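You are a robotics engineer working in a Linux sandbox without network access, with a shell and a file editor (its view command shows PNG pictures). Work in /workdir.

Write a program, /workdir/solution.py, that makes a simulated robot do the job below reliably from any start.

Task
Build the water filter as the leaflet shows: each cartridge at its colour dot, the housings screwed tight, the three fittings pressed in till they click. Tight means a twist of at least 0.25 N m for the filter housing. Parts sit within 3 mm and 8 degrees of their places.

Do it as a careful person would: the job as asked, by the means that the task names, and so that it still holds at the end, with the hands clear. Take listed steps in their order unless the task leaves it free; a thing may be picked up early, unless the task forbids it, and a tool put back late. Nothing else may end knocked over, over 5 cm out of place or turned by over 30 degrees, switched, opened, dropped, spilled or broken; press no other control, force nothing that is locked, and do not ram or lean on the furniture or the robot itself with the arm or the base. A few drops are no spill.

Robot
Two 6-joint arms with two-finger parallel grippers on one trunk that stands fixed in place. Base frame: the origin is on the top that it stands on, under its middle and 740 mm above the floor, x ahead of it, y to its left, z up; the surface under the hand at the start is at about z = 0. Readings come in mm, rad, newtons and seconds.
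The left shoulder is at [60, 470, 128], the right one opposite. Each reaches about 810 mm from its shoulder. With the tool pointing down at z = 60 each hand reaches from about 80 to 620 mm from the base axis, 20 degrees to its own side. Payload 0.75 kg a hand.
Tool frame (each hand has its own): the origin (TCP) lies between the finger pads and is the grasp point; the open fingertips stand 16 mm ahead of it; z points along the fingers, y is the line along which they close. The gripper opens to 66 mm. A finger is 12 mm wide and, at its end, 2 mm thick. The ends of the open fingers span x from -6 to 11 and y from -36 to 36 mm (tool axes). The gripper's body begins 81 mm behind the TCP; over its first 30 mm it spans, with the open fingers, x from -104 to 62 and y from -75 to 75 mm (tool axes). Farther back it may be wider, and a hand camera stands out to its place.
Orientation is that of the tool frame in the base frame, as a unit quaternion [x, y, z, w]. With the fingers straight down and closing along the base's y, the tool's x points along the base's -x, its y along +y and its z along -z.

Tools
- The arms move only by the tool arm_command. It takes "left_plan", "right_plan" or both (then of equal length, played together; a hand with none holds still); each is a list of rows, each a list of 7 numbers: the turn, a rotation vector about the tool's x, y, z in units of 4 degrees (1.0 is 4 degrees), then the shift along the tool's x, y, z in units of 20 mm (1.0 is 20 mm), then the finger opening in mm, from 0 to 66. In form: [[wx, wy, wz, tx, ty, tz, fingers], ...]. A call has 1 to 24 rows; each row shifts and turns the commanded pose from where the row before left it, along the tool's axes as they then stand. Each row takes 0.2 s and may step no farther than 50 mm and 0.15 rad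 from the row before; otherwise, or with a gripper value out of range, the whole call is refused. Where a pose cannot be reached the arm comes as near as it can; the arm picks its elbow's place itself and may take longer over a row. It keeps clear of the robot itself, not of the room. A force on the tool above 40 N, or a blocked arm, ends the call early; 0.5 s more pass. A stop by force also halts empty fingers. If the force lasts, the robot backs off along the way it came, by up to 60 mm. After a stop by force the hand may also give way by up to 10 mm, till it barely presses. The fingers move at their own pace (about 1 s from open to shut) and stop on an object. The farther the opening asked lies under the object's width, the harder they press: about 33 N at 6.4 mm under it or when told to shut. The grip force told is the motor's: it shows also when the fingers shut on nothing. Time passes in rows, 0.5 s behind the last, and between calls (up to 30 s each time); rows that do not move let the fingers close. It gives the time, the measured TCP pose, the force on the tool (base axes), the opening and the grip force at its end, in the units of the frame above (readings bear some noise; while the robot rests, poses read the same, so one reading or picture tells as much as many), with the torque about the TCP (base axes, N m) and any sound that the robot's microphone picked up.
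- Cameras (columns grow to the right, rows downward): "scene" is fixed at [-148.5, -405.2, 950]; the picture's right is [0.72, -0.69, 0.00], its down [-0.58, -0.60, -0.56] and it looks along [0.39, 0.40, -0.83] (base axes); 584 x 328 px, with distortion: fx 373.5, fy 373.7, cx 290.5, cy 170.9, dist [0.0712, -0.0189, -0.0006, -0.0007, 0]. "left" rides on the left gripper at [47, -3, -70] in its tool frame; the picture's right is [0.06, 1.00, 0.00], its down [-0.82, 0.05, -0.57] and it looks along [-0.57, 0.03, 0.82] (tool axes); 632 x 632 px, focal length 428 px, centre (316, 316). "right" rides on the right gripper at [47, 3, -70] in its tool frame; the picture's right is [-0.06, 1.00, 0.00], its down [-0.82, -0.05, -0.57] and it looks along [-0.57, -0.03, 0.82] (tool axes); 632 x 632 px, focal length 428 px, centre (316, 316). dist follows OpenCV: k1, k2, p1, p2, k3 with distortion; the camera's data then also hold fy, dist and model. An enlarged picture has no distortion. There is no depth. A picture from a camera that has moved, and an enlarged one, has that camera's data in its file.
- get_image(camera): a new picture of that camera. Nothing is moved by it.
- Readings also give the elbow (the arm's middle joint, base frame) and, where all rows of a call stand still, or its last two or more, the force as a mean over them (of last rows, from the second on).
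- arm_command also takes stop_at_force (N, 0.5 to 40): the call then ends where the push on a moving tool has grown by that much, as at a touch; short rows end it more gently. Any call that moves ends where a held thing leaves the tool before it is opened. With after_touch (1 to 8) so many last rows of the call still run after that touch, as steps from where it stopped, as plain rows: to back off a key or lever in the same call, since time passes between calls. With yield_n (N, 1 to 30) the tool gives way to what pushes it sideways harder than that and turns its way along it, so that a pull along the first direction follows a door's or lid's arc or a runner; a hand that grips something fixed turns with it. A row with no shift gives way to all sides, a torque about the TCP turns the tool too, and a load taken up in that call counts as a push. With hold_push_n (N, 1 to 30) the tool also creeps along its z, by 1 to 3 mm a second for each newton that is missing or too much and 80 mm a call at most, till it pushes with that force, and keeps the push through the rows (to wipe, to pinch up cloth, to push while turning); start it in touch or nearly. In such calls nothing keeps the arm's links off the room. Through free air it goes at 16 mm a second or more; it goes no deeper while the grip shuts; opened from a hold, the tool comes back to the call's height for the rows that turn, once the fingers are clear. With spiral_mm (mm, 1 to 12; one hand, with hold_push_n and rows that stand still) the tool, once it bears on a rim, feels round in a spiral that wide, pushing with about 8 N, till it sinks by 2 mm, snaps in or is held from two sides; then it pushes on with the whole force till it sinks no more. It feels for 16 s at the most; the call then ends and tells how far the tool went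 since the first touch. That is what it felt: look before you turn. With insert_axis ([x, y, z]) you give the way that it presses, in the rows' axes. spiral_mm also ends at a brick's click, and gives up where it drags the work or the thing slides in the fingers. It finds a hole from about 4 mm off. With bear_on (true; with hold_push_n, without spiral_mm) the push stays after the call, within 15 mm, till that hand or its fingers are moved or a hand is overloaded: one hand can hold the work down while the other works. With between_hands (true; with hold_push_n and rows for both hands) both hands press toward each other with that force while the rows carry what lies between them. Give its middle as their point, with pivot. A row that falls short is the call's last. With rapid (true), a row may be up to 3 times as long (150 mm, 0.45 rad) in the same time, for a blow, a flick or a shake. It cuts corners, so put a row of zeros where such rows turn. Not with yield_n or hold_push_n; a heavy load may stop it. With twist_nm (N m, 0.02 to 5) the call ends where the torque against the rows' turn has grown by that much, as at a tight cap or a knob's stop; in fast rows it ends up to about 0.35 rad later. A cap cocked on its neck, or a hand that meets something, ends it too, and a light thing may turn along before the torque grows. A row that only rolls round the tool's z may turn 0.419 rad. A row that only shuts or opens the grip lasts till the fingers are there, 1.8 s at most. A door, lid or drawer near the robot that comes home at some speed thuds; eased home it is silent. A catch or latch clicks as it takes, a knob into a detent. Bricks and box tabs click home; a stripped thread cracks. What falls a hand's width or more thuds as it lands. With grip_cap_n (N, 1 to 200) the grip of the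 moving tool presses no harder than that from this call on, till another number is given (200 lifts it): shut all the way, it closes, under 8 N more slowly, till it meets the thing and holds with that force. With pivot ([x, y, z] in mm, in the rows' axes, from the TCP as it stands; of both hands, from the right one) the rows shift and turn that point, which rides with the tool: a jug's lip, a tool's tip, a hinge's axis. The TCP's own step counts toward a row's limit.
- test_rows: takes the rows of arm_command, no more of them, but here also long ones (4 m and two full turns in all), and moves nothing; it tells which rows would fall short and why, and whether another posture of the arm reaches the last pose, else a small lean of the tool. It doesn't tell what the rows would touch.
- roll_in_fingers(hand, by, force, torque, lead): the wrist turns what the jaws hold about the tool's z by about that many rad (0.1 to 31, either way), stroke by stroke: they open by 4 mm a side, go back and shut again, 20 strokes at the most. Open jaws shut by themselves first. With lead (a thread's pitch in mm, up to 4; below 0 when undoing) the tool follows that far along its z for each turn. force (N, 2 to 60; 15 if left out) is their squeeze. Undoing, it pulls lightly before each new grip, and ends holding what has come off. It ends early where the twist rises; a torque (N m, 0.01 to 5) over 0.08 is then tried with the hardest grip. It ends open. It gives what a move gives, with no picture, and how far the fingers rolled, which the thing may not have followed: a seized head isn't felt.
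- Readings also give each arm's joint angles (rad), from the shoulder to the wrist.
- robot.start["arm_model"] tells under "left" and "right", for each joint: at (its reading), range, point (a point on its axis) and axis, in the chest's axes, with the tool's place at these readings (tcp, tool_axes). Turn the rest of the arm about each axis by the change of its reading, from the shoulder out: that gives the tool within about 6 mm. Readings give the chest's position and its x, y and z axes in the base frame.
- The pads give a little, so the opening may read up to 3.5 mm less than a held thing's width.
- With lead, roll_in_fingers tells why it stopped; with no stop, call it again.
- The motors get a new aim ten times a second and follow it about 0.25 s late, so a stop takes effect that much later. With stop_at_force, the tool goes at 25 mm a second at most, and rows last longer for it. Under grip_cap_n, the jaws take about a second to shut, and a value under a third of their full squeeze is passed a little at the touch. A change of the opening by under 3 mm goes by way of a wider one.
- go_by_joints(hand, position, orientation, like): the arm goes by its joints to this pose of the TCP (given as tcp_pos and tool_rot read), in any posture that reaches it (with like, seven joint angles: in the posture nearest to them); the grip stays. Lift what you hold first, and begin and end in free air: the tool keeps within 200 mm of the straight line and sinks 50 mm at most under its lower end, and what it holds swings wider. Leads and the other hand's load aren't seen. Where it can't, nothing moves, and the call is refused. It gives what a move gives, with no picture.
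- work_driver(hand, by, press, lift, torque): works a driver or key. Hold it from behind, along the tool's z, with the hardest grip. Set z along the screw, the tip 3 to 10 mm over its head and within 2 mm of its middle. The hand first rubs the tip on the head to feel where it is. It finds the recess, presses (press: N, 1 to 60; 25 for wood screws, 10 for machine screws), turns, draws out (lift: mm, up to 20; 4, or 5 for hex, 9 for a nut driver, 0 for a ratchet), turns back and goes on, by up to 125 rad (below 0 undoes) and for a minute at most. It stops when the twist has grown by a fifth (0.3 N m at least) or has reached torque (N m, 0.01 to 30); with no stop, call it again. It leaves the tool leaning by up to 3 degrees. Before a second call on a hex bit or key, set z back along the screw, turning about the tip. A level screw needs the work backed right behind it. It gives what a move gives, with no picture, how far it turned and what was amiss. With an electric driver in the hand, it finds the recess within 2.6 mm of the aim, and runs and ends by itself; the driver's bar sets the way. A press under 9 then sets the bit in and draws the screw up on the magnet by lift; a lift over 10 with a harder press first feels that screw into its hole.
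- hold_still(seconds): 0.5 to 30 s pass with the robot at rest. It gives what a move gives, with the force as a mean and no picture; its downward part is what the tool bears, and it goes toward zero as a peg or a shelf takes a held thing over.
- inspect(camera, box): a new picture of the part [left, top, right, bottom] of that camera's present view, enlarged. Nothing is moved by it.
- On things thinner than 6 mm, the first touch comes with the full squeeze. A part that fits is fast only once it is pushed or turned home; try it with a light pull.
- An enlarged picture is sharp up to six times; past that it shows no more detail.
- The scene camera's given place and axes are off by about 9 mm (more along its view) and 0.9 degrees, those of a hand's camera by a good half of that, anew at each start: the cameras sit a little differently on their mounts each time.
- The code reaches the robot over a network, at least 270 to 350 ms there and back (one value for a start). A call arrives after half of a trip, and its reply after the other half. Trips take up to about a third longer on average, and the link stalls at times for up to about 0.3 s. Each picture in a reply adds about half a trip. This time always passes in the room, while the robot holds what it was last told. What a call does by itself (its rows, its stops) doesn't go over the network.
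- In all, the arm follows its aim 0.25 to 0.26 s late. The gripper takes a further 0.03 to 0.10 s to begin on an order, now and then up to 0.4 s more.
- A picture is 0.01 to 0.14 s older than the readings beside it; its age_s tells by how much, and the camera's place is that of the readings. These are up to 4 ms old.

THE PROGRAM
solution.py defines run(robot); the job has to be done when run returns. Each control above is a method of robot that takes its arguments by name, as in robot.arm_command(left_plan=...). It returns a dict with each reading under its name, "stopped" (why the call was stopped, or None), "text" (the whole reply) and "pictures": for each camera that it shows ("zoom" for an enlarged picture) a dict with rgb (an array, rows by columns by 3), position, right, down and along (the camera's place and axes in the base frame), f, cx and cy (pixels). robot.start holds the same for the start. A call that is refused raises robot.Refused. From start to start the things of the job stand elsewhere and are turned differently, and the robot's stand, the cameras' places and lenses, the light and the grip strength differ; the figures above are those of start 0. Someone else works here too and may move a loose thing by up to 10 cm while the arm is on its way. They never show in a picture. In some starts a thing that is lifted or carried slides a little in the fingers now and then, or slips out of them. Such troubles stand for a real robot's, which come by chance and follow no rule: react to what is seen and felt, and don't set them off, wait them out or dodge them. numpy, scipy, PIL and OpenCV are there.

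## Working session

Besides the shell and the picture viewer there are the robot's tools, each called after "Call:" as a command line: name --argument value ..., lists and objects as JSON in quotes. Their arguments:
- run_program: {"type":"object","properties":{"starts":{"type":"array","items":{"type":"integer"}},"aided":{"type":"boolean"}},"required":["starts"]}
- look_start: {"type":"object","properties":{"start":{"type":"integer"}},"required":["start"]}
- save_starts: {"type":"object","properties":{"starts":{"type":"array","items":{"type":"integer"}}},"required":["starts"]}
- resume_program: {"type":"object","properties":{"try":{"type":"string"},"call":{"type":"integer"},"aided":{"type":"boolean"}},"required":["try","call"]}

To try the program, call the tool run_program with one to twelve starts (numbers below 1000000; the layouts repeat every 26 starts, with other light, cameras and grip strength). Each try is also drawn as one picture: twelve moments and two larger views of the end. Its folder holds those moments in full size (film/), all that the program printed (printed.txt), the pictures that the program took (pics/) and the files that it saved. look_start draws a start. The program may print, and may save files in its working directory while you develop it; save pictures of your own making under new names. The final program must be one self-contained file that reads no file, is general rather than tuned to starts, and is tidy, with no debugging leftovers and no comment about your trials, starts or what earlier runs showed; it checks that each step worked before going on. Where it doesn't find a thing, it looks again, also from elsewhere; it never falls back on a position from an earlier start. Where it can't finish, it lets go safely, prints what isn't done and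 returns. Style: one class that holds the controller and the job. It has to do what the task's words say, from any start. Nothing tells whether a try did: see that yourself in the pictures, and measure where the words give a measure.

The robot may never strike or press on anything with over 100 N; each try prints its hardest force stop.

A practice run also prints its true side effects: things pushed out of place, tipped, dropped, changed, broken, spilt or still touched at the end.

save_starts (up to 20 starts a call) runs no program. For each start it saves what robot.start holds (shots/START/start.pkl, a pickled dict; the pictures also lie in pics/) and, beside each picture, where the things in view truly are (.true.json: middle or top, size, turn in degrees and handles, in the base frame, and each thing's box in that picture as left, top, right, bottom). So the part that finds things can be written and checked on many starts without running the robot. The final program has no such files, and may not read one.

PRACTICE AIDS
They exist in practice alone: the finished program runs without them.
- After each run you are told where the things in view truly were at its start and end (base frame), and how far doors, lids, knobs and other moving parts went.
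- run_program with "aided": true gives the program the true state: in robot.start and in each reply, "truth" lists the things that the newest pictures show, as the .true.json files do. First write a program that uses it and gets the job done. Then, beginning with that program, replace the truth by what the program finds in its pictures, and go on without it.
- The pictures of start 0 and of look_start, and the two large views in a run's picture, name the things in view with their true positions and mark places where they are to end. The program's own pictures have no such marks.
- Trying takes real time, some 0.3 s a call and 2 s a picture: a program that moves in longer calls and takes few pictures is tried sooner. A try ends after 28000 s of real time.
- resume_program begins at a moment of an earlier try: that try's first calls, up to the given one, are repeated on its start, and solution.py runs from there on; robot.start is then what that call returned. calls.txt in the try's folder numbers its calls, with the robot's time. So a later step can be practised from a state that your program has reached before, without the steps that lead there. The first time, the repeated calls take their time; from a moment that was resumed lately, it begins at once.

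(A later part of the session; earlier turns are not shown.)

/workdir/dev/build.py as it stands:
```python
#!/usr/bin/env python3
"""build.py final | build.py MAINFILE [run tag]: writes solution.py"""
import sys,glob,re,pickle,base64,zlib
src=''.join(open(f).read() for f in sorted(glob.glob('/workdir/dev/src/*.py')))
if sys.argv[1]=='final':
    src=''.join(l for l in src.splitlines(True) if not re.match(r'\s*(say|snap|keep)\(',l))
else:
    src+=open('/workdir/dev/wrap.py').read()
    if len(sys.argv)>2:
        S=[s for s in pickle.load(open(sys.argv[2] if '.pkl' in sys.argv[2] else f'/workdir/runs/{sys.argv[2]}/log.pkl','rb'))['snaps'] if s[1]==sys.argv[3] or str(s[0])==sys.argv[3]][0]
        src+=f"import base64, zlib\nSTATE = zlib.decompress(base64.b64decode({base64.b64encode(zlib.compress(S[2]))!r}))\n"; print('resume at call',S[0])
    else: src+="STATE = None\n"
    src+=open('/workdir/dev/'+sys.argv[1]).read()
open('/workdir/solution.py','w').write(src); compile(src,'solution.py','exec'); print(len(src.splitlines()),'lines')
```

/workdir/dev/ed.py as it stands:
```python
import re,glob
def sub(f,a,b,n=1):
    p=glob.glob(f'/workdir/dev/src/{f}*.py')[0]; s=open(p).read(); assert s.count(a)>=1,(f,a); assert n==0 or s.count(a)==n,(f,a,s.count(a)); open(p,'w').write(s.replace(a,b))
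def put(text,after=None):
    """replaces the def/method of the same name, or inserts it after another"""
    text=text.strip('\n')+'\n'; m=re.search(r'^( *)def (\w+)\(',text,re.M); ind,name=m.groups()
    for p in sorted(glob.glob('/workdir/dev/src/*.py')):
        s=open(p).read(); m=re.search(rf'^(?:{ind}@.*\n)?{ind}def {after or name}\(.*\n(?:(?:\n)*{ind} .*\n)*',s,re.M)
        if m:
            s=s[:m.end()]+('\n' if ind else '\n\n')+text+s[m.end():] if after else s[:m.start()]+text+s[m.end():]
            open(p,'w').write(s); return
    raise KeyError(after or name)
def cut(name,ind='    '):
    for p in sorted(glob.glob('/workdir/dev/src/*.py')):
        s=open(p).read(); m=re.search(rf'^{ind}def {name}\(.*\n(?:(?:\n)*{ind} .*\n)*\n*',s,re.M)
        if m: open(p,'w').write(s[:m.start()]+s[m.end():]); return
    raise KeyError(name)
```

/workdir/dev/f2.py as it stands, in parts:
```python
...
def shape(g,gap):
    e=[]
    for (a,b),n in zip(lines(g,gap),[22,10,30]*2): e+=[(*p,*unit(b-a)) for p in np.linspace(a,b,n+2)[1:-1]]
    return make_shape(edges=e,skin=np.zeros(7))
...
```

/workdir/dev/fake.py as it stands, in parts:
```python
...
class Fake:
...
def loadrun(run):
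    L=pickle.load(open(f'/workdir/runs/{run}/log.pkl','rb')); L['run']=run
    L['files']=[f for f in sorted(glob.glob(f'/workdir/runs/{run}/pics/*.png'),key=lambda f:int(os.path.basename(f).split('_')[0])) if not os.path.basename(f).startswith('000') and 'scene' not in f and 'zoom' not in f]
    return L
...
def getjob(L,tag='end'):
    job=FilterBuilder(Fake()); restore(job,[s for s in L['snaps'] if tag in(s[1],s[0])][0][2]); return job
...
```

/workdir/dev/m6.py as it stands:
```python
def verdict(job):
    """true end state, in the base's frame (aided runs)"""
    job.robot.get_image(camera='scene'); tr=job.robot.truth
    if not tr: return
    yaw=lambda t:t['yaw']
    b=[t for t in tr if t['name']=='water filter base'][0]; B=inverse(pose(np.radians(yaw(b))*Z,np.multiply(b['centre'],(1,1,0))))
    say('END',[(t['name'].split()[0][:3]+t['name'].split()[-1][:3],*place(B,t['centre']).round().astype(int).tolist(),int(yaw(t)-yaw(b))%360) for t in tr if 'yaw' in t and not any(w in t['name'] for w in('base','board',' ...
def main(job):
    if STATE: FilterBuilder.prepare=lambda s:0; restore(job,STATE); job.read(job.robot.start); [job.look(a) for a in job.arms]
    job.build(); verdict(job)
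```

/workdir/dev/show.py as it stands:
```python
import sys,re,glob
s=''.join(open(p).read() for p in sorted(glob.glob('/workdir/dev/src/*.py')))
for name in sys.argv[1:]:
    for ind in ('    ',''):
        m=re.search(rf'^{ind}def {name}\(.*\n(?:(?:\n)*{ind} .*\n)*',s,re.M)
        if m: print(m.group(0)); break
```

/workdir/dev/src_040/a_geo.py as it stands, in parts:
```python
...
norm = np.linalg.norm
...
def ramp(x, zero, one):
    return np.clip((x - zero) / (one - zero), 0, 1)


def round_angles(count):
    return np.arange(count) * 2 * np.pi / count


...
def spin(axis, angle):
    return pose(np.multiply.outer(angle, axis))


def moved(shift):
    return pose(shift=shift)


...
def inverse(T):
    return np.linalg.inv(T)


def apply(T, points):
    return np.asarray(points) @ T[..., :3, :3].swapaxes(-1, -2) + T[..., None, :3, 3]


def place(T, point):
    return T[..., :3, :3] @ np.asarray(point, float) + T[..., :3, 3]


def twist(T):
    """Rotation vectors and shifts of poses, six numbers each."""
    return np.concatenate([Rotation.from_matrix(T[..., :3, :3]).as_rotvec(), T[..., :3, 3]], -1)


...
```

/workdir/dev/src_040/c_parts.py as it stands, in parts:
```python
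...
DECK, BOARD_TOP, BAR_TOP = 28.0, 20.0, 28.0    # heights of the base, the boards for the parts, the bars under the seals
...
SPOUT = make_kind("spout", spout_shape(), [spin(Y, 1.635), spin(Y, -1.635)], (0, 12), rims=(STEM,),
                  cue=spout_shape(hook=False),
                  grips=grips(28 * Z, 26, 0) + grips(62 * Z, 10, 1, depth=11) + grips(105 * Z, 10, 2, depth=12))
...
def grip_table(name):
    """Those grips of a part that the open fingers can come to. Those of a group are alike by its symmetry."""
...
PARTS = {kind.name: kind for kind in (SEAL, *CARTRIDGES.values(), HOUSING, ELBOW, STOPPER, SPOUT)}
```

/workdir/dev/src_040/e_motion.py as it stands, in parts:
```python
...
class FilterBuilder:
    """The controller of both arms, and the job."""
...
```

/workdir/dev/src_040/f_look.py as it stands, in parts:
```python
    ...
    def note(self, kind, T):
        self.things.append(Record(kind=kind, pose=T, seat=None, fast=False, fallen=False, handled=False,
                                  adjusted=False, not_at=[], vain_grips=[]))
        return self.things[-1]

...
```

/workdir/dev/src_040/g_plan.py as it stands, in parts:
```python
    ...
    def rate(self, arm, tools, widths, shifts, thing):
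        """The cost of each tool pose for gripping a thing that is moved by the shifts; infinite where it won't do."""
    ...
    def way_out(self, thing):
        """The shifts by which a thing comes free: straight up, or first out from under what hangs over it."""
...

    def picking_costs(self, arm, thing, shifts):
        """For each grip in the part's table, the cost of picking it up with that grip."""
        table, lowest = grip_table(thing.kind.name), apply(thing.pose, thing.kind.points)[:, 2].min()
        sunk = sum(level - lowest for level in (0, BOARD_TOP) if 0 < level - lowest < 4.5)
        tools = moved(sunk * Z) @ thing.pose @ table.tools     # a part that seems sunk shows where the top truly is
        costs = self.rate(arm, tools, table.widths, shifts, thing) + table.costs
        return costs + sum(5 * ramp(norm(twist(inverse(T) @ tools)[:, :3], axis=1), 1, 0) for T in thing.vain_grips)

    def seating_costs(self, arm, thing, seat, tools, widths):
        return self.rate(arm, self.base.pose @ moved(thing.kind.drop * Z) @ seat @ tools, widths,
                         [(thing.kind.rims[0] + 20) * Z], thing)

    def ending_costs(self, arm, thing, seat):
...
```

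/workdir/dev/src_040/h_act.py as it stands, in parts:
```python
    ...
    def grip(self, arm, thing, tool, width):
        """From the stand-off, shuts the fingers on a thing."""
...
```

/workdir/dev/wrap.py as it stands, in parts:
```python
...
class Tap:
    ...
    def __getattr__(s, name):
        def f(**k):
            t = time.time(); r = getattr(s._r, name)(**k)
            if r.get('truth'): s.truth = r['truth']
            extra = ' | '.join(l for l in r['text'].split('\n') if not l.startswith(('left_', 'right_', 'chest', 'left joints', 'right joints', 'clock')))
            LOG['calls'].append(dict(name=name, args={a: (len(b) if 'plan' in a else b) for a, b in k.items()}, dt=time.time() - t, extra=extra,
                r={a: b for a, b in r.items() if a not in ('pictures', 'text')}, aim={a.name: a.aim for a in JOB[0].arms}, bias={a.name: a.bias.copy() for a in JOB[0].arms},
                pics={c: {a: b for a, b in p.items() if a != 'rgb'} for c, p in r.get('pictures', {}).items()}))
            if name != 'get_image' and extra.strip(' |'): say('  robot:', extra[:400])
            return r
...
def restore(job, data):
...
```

```bash
cd /workdir/dev; cat > u24.py <<'E'
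from fake import *
L=loadrun('040_start128'); job=getjob(L,701)
t=[t for t in job.things if t.kind is SPOUT][0]
print(apply(t.pose,t.kind.points)[:,2].min(), twist(t.pose))
print([(job.picking_costs(a,t,job.way_out(t))<np.inf).sum() for a in job.arms])
E
python u24.py
python - <<'E'
from ed import *
sub('g_','sunk = sum(level - lowest for level in (0, BOARD_TOP) if 0 < level - lowest < 4.5)','sunk = sum(level - lowest for level, most in ((0, 9), (BOARD_TOP, 4.5)) if 0 < level - lowest < most)')
E
python u24.py; cd ../runs; grep -h "\] grips" 03[79]_*/events.txt 040_*/events.txt | tr -s ' ' | sed -E 's/\[ /[/g' | awk '{gsub(/[\[\],]/,""); if ($3+$4<8) print}' | head -40
```

```text
-4.827965848740973 [   2.27    0.05   -2.14  585.84 -520.19    9.61]
[0, 0]
-4.827965848740973 [   2.27    0.05   -2.14  585.84 -520.19    9.61]
[0, 32]
817 grips 0 0 72 0 0 0 inf
776 grips 0 0 70 0 0 0 inf
614 grips 0 6 18 61 0 6 62.44
741 grips 0 1 0 70 0 1 65.96
629 grips 0 2 26 33 0 2 67.42
601 grips 0 7 11 55 0 7 62.16
602 grips 0 3 25 21 0 3 66.71
652 grips 0 6 57 2 0 6 62.44
763 grips 0 0 0 71 0 0 inf
768 grips 0 0 0 71 0 0 inf
776 grips 0 0 0 71 0 0 inf
788 grips 0 0 0 71 0 0 inf
829 grips 0 0 0 71 0 0 inf
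888 grips 0 0 0 71 0 0 inf
902 grips 0 0 0 71 0 0 inf
940 grips 0 0 0 71 0 0 inf
1009 grips 0 0 0 71 0 0 inf
1020 grips 0 0 0 71 0 0 inf
1114 grips 0 0 0 71 0 0 inf
701 grips 0 0 69 0 0 0 inf
706 grips 0 1 69 0 0 1 65.19
798 grips 0 5 0 70 0 5 61.73
```

```bash
cd /workdir/dev; cat > u24.py <<'E'
from fake import *
import re
for run in sorted(os.listdir('../runs')):
    if not run.startswith(('037','039','040')): continue
    L=loadrun(run)
    for e in L['events']:
        m=re.match(r'\[(\d+)\] grips \[ *(\d+) +(\d+)\]',e)
        if m and int(m[2])+int(m[3])<12 and '124' not in run:
            call=int(m[1]); f=[f for f in L['fits'] if f['call']<=call][-1]
            s=[s for s in L['snaps'] if s[0]<=call][-1]
            job=FilterBuilder(Fake()); restore(job,s[2])
            t=min([t for t in job.things if t.kind.name==f['kind'] and t.seat is None],key=lambda t:norm((t.pose-f['pose'])[:3,3])); t.pose=f['pose']
            print(run,call,f['kind'],m[2],m[3],'lowest',apply(t.pose,t.kind.points)[:,2].min().round(1),place(t.pose,t.kind.shape.middle).round(),[(job.picking_costs(a,t,job.way_out(t))<np.inf).sum() for a in job.arms], job.walls)
E
python u24.py
```

```text
037_start86 817 stopper 0 0 lowest -1.7 [508. -47.   8.] [0, 0] [730. 608. 750.]
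037_start90 682 elbow 0 9 lowest -2.8 [ 431. -388.    6.] [0, 9] [688. 656. 750.]
037_start92 776 spout 0 0 lowest 1.1 [-34. 585.  85.] [0, 0] [745. 611. 750.]
037_start94 614 elbow 0 6 lowest -0.0 [ 566. -267.    8.] [0, 4] [739. 608. 750.]
037_start95 741 spout 0 1 lowest -8.9 [ 240. -430.    5.] [0, 48] [745. 608. 750.]
037_start96 629 elbow 0 2 lowest -1.0 [ 601. -295.    7.] [0, 2] [736. 608. 750.]
039_start116 667 elbow 0 9 lowest -2.9 [ 432. -386.    6.] [0, 8] [688. 659. 750.]
039_start117 760 spout 0 11 lowest 0.4 [ 616. -178.   11.] [0, 11] [739. 602. 750.]
039_start120 601 elbow 0 7 lowest -1.6 [ 567. -267.    7.] [0, 4] [742. 605. 750.]
039_start121 707 stopper 0 11 lowest -0.5 [ 466. -101.   16.] [0, 11] [748. 605. 750.]
039_start122 602 elbow 0 3 lowest -1.2 [ 601. -294.    8.] [0, 3] [739. 611. 750.]
039_start123 652 elbow 0 6 lowest 0.3 [ 606. -268.    9.] [0, 4] [745. 605. 750.]
040_start128 701 spout 0 0 lowest -4.8 [ 502. -495.    5.] [0, 32] [730. 605. 750.]
040_start128 706 spout 0 1 lowest -5.6 [ 502. -495.    5.] [0, 46] [730. 605. 750.]
040_start132 606 elbow 0 8 lowest 0.4 [ 558. -238.    9.] [0, 8] [688. 659. 750.]
040_start150 798 spout 0 5 lowest 1.6 [ 669. -269.   11.] [0, 5] [748. 605. 750.]
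```

```bash
cd /workdir/dev; python show.py grips grip_table hand_margin awkwardness; cat > u25.py <<'E'
from fake import *
from multiprocessing import Pool
L=loadrun('039_start122'); job=getjob(L,'before elbow')
job.things=[t for t in job.things if t.kind.name in('base','leaflet')]
name=sys.argv[1]; kind=PARTS[name]; t=job.note(kind,np.eye(4))
def f(a):
    r,yaw=a
    T=spin(Z,yaw)@kind.rests[int(sys.argv[2])]
    T=moved((60+r*np.cos(0.2),-470+r*np.sin(0.2),0)-place(T,kind.shape.middle)*(1,1,0))@T; t.pose=T
    return (job.picking_costs(job.right,t,[45*Z])<np.inf).sum()
with Pool(8) as p:
    for r in (480,520,550,580,600,620,640,660):
        print(r,p.map(f,[(r,y) for y in round_angles(24)]))
E
nproc; OMP_NUM_THREADS=1 python u25.py elbow 0;  OMP_NUM_THREADS=1 python u25.py spout 0; OMP_NUM_THREADS=1 python u25.py stopper 0
```

```text
def grips(centre, width, cost, axis=UPRIGHT, spins=SPINS, depth=9.0, lean=np.pi):
    """Ways to grip a rod at a point of its axis: the jaws spun round the axis, the hand leaning from it."""
    leans = [angle for angle in SPINS - np.pi if abs(angle) <= lean]
    tools = (moved(centre) @ axis @ spin(Z, spins) @ spin(Y, np.add(leans, np.pi))[:, None]
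             @ moved((-PAD_MIDDLE, 0, -depth)))
    return [Record(tools=row, width=width, cost=cost) for row in tools]

def grip_table(name):
    """Those grips of a part that the open fingers can come to. Those of a group are alike by its symmetry."""
    kind, rows, backs = PARTS[name], [], np.array([0, 6, 13, 21, 30, 45, 62, 80, 100])
    for group, row in enumerate(kind.grips):
        hand = hand_shape(min(row.width + 7, WIDE_OPEN)).skin[:, :3]
        swept = apply(row.tools[:, None] @ moved(-np.outer(backs, Z)), hand)
        room = clearance(swept, [(kind.solid, UPRIGHT)], 12.0).min(2) - 9 * ramp(backs, 30, 90)
        between = distance_to(hand_shape(row.width), apply(inverse(row.tools), kind.shape.skin[:, :3])).min(1)
        for tool in row.tools[(room.min(1) > 1) & (between > -0.5)]:
            entry = row.width, row.cost, awkwardness(kind, tool, row.width), group if kind.is_round else len(rows)
            rows += [(flip @ tool, *entry) for flip in kind.flips]
    return Record(**dict(zip(("tools", "widths", "costs", "awkward", "groups"), map(np.array, zip(*rows)))))

def hand_margin(points):
    """The room that points of the hand need round them: the least at the fingertips, whose place is known best."""
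    return 0.5 + 6 * ramp(points[:, 2], 10, -90)

def awkwardness(kind, tool, width):
    """The cost of seating a part with a grip that is too low, or hides its lower end or what lies under that."""
    if kind.name in PORTS and apply(tool, FINGER_CORNERS[:4])[:, 2].min() < STEM + 1.5:
        return np.inf    # the fingertips would come down on the port before the fitting clicks
    camera, foot = tool @ MOUNT["left"], kind.points[kind.points[:, 2] < 18]

    def in_view(points, skipped):
        local = apply(inverse(camera), points)
        rays = np.linspace(points + skipped * unit(camera[:3, 3] - points), camera[:3, 3], 40)[:-5]
        free = clearance(rays, [(kind.solid, UPRIGHT), (hand_shape(width), tool)], 3.0).min(0) > 1.5
        return (free & (abs(local[:, :2]).max(1) < 0.7 * local[:, 2])).mean()

    share, beneath = in_view(foot, 45), in_view(foot[::3] * (1.3, 1.3, 0) - 7 * Z, 0)
    cost = 6 * ramp(share, 0.2, 0) if kind.is_round else 3 * (1 - share) if share > 0.25 else np.inf
    return cost + 3 * ramp(beneath, 0.5, 0.15)

2
480 [21, 20, 24, 26, 25, 24, 22, 22, 24, 23, 22, 19, 18, 18, 22, 23, 22, 21, 19, 22, 27, 27, 27, 25]
520 [21, 19, 22, 24, 22, 20, 20, 21, 19, 19, 19, 13, 11, 13, 19, 19, 18, 17, 14, 14, 21, 25, 26, 25]
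550 [19, 16, 18, 20, 21, 18, 15, 15, 14, 13, 12, 12, 11, 9, 14, 15, 15, 13, 11, 12, 17, 18, 21, 24]
580 [16, 8, 15, 15, 14, 13, 14, 11, 11, 10, 7, 7, 5, 5, 8, 10, 11, 11, 8, 6, 12, 17, 16, 17]
600 [7, 5, 12, 12, 12, 11, 10, 5, 6, 6, 4, 2, 1, 0, 2, 6, 9, 8, 6, 6, 9, 11, 12, 13]
620 [3, 3, 8, 10, 8, 10, 5, 5, 3, 2, 2, 1, 0, 0, 1, 2, 5, 5, 4, 5, 7, 6, 9, 7]
640 [4, 2, 6, 6, 6, 4, 4, 1, 1, 0, 0, 0, 0, 0, 0, 0, 4, 4, 3, 2, 4, 3, 2, 5]
660 [2, 0, 3, 3, 0, 0, 0, 0, 0, 0, 0, 0, 0, 0, 0, 0, 1, 2, 2, 0, 2, 1, 1, 3]
480 [54, 48, 57, 70, 73, 77, 83, 87, 87, 82, 76, 59, 41, 46, 59, 64, 61, 58, 61, 69, 70, 68, 75, 72]
520 [40, 39, 49, 64, 66, 64, 71, 80, 77, 73, 66, 48, 36, 36, 51, 50, 49, 47, 44, 42, 45, 46, 52, 53]
550 [33, 31, 47, 54, 57, 59, 62, 60, 60, 61, 53, 42, 33, 28, 40, 46, 41, 37, 36, 29, 27, 29, 31, 41]
580 [23, 22, 40, 48, 51, 51, 46, 46, 45, 42, 43, 34, 21, 21, 29, 32, 30, 24, 16, 15, 13, 18, 23, 22]
600 [22, 18, 39, 43, 43, 42, 44, 35, 34, 33, 34, 29, 12, 15, 22, 22, 16, 12, 13, 7, 8, 9, 15, 18]
620 [15, 11, 32, 36, 38, 36, 34, 20, 21, 27, 23, 20, 11, 9, 15, 12, 9, 1, 1, 1, 4, 5, 7, 12]
640 [15, 11, 26, 27, 32, 26, 19, 13, 12, 14, 16, 14, 6, 7, 9, 4, 0, 0, 0, 0, 0, 1, 5, 9]
660 [8, 6, 19, 23, 22, 15, 12, 4, 6, 7, 11, 8, 6, 3, 3, 1, 0, 0, 0, 0, 0, 0, 0, 4]
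480 [138, 138, 138, 138, 138, 138, 138, 138, 138, 138, 138, 138, 138, 138, 138, 138, 138, 138, 138, 138, 138, 138, 138, 138]
520 [115, 115, 115, 115, 115, 115, 115, 115, 115, 115, 115, 115, 115, 115, 115, 115, 115, 115, 115, 115, 115, 115, 115, 115]
550 [95, 95, 95, 95, 95, 95, 95, 95, 95, 95, 95, 95, 95, 95, 95, 95, 95, 95, 95, 95, 95, 95, 95, 95]
580 [72, 72, 72, 72, 72, 72, 72, 72, 72, 72, 72, 72, 72, 72, 72, 72, 72, 72, 72, 72, 72, 72, 72, 72]
600 [48, 48, 48, 48, 48, 48, 48, 48, 48, 48, 48, 48, 48, 48, 48, 48, 48, 48, 48, 48, 48, 48, 48, 48]
620 [36, 36, 36, 36, 36, 36, 36, 36, 36, 36, 36, 36, 36, 36, 36, 36, 36, 36, 36, 36, 36, 36, 36, 36]
640 [19, 19, 19, 19, 19, 19, 19, 19, 19, 19, 19, 19, 19, 19, 19, 19, 19, 19, 19, 19, 19, 19, 19, 19]
660 [16, 16, 16, 16, 16, 16, 16, 16, 16, 16, 16, 16, 16, 16, 16, 16, 16, 16, 16, 16, 16, 16, 16, 16]
```

```bash
cd /workdir/dev; cat > u26.py <<'E'
from fake import *
for run,call in (('037_start94',614),('037_start96',629),('039_start120',601),('039_start122',602),('039_start123',652),('040_start132',606),('040_start150',798),('037_start86',817),('039_start116',667)):
    L=loadrun(run); f=[f for f in L['fits'] if f['call']<=call][-1]
    s=[s for s in L['snaps'] if s[0]<=call][-1]
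    job=FilterBuilder(Fake()); restore(job,s[2])
    t=min([t for t in job.things if t.kind.name==f['kind'] and t.seat is None],key=lambda t:norm((t.pose-f['pose'])[:3,3]))
    low=min(apply(f['pose'],t.kind.points)[:,2].min(),0); out=[]
    for up in (0,1,2,3):
        t.pose=moved((up-low)*Z)@f['pose']; out.append((job.picking_costs(job.right,t,job.way_out(t))<np.inf).sum())
    t.pose=f['pose']; allt=job.things; o2=[]
    for skip in ('leaflet','board','all'):
        job.things=[x for x in allt if x is t or (x.kind.name!=skip and skip!='all')]; o2.append((job.picking_costs(job.right,t,[45*Z])<np.inf).sum())
    print(run,f['kind'],out,'without leaflet/board/all',o2, 'up-vector in part', f['pose'][2,:3].round(2))
E
python u26.py
```

```text
037_start94 elbow [4, 7, 9, 13] without leaflet/board/all [14, 5, 15] up-vector in part [-1.    0.08  0.  ]
037_start96 elbow [2, 3, 6, 6] without leaflet/board/all [12, 2, 16] up-vector in part [-1.    0.08  0.01]
039_start120 elbow [4, 6, 10, 14] without leaflet/board/all [14, 5, 15] up-vector in part [-1.    0.08 -0.01]
039_start122 elbow [3, 4, 6, 7] without leaflet/board/all [12, 3, 18] up-vector in part [-1.    0.03  0.  ]
039_start123 elbow [4, 7, 12, 15] without leaflet/board/all [14, 5, 15] up-vector in part [-1.    0.08 -0.  ]
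040_start132 elbow [8, 9, 11, 17] without leaflet/board/all [16, 8, 16] up-vector in part [-1.    0.09  0.01]
040_start150 spout [5, 11, 15, 19] without leaflet/board/all [17, 5, 17] up-vector in part [-1.    0.02 -0.06]
037_start86 stopper [0, 1, 1, 0] without leaflet/board/all [1, 1, 21] up-vector in part [-1.   -0.   -0.05]
039_start116 elbow [8, 11, 14, 18] without leaflet/board/all [8, 18, 18] up-vector in part [-1.    0.06  0.  ]
```

```bash
cd /workdir/dev; python - <<'E'
from ed import *
put('''
    def picking_costs(self, arm, thing, shifts):
        """For each grip in the part's table, the cost of picking it up with that grip.

        A part that seems sunk shows where the top under it truly is. After setbacks the fingertips may brush that top.
        """
        table, lowest = grip_table(thing.kind.name), apply(thing.pose, thing.kind.points)[:, 2].min()
        sunk = sum(level - lowest for level, most in ((0, 9), (BOARD_TOP, 4.5)) if 0 < level - lowest < most)
        tools = moved((sunk + self.whim / 2) * Z) @ thing.pose @ table.tools
        costs = self.rate(arm, tools, table.widths, shifts, thing) + table.costs
        return costs + sum(5 * ramp(norm(twist(inverse(T) @ tools)[:, :3], axis=1), 1, 0) for T in thing.vain_grips)
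''')
E
sed -i "s/'left joints', 'right joints', 'clock')/'left joints', 'right joints', 'clock', 'head pan')/" wrap.py
python build.py final; python lint.py 1 | tail -1; python build.py m6.py; rm -rf src_041; cp -r src src_041
```

```text
2050 lines
long lines 0
2147 lines
```

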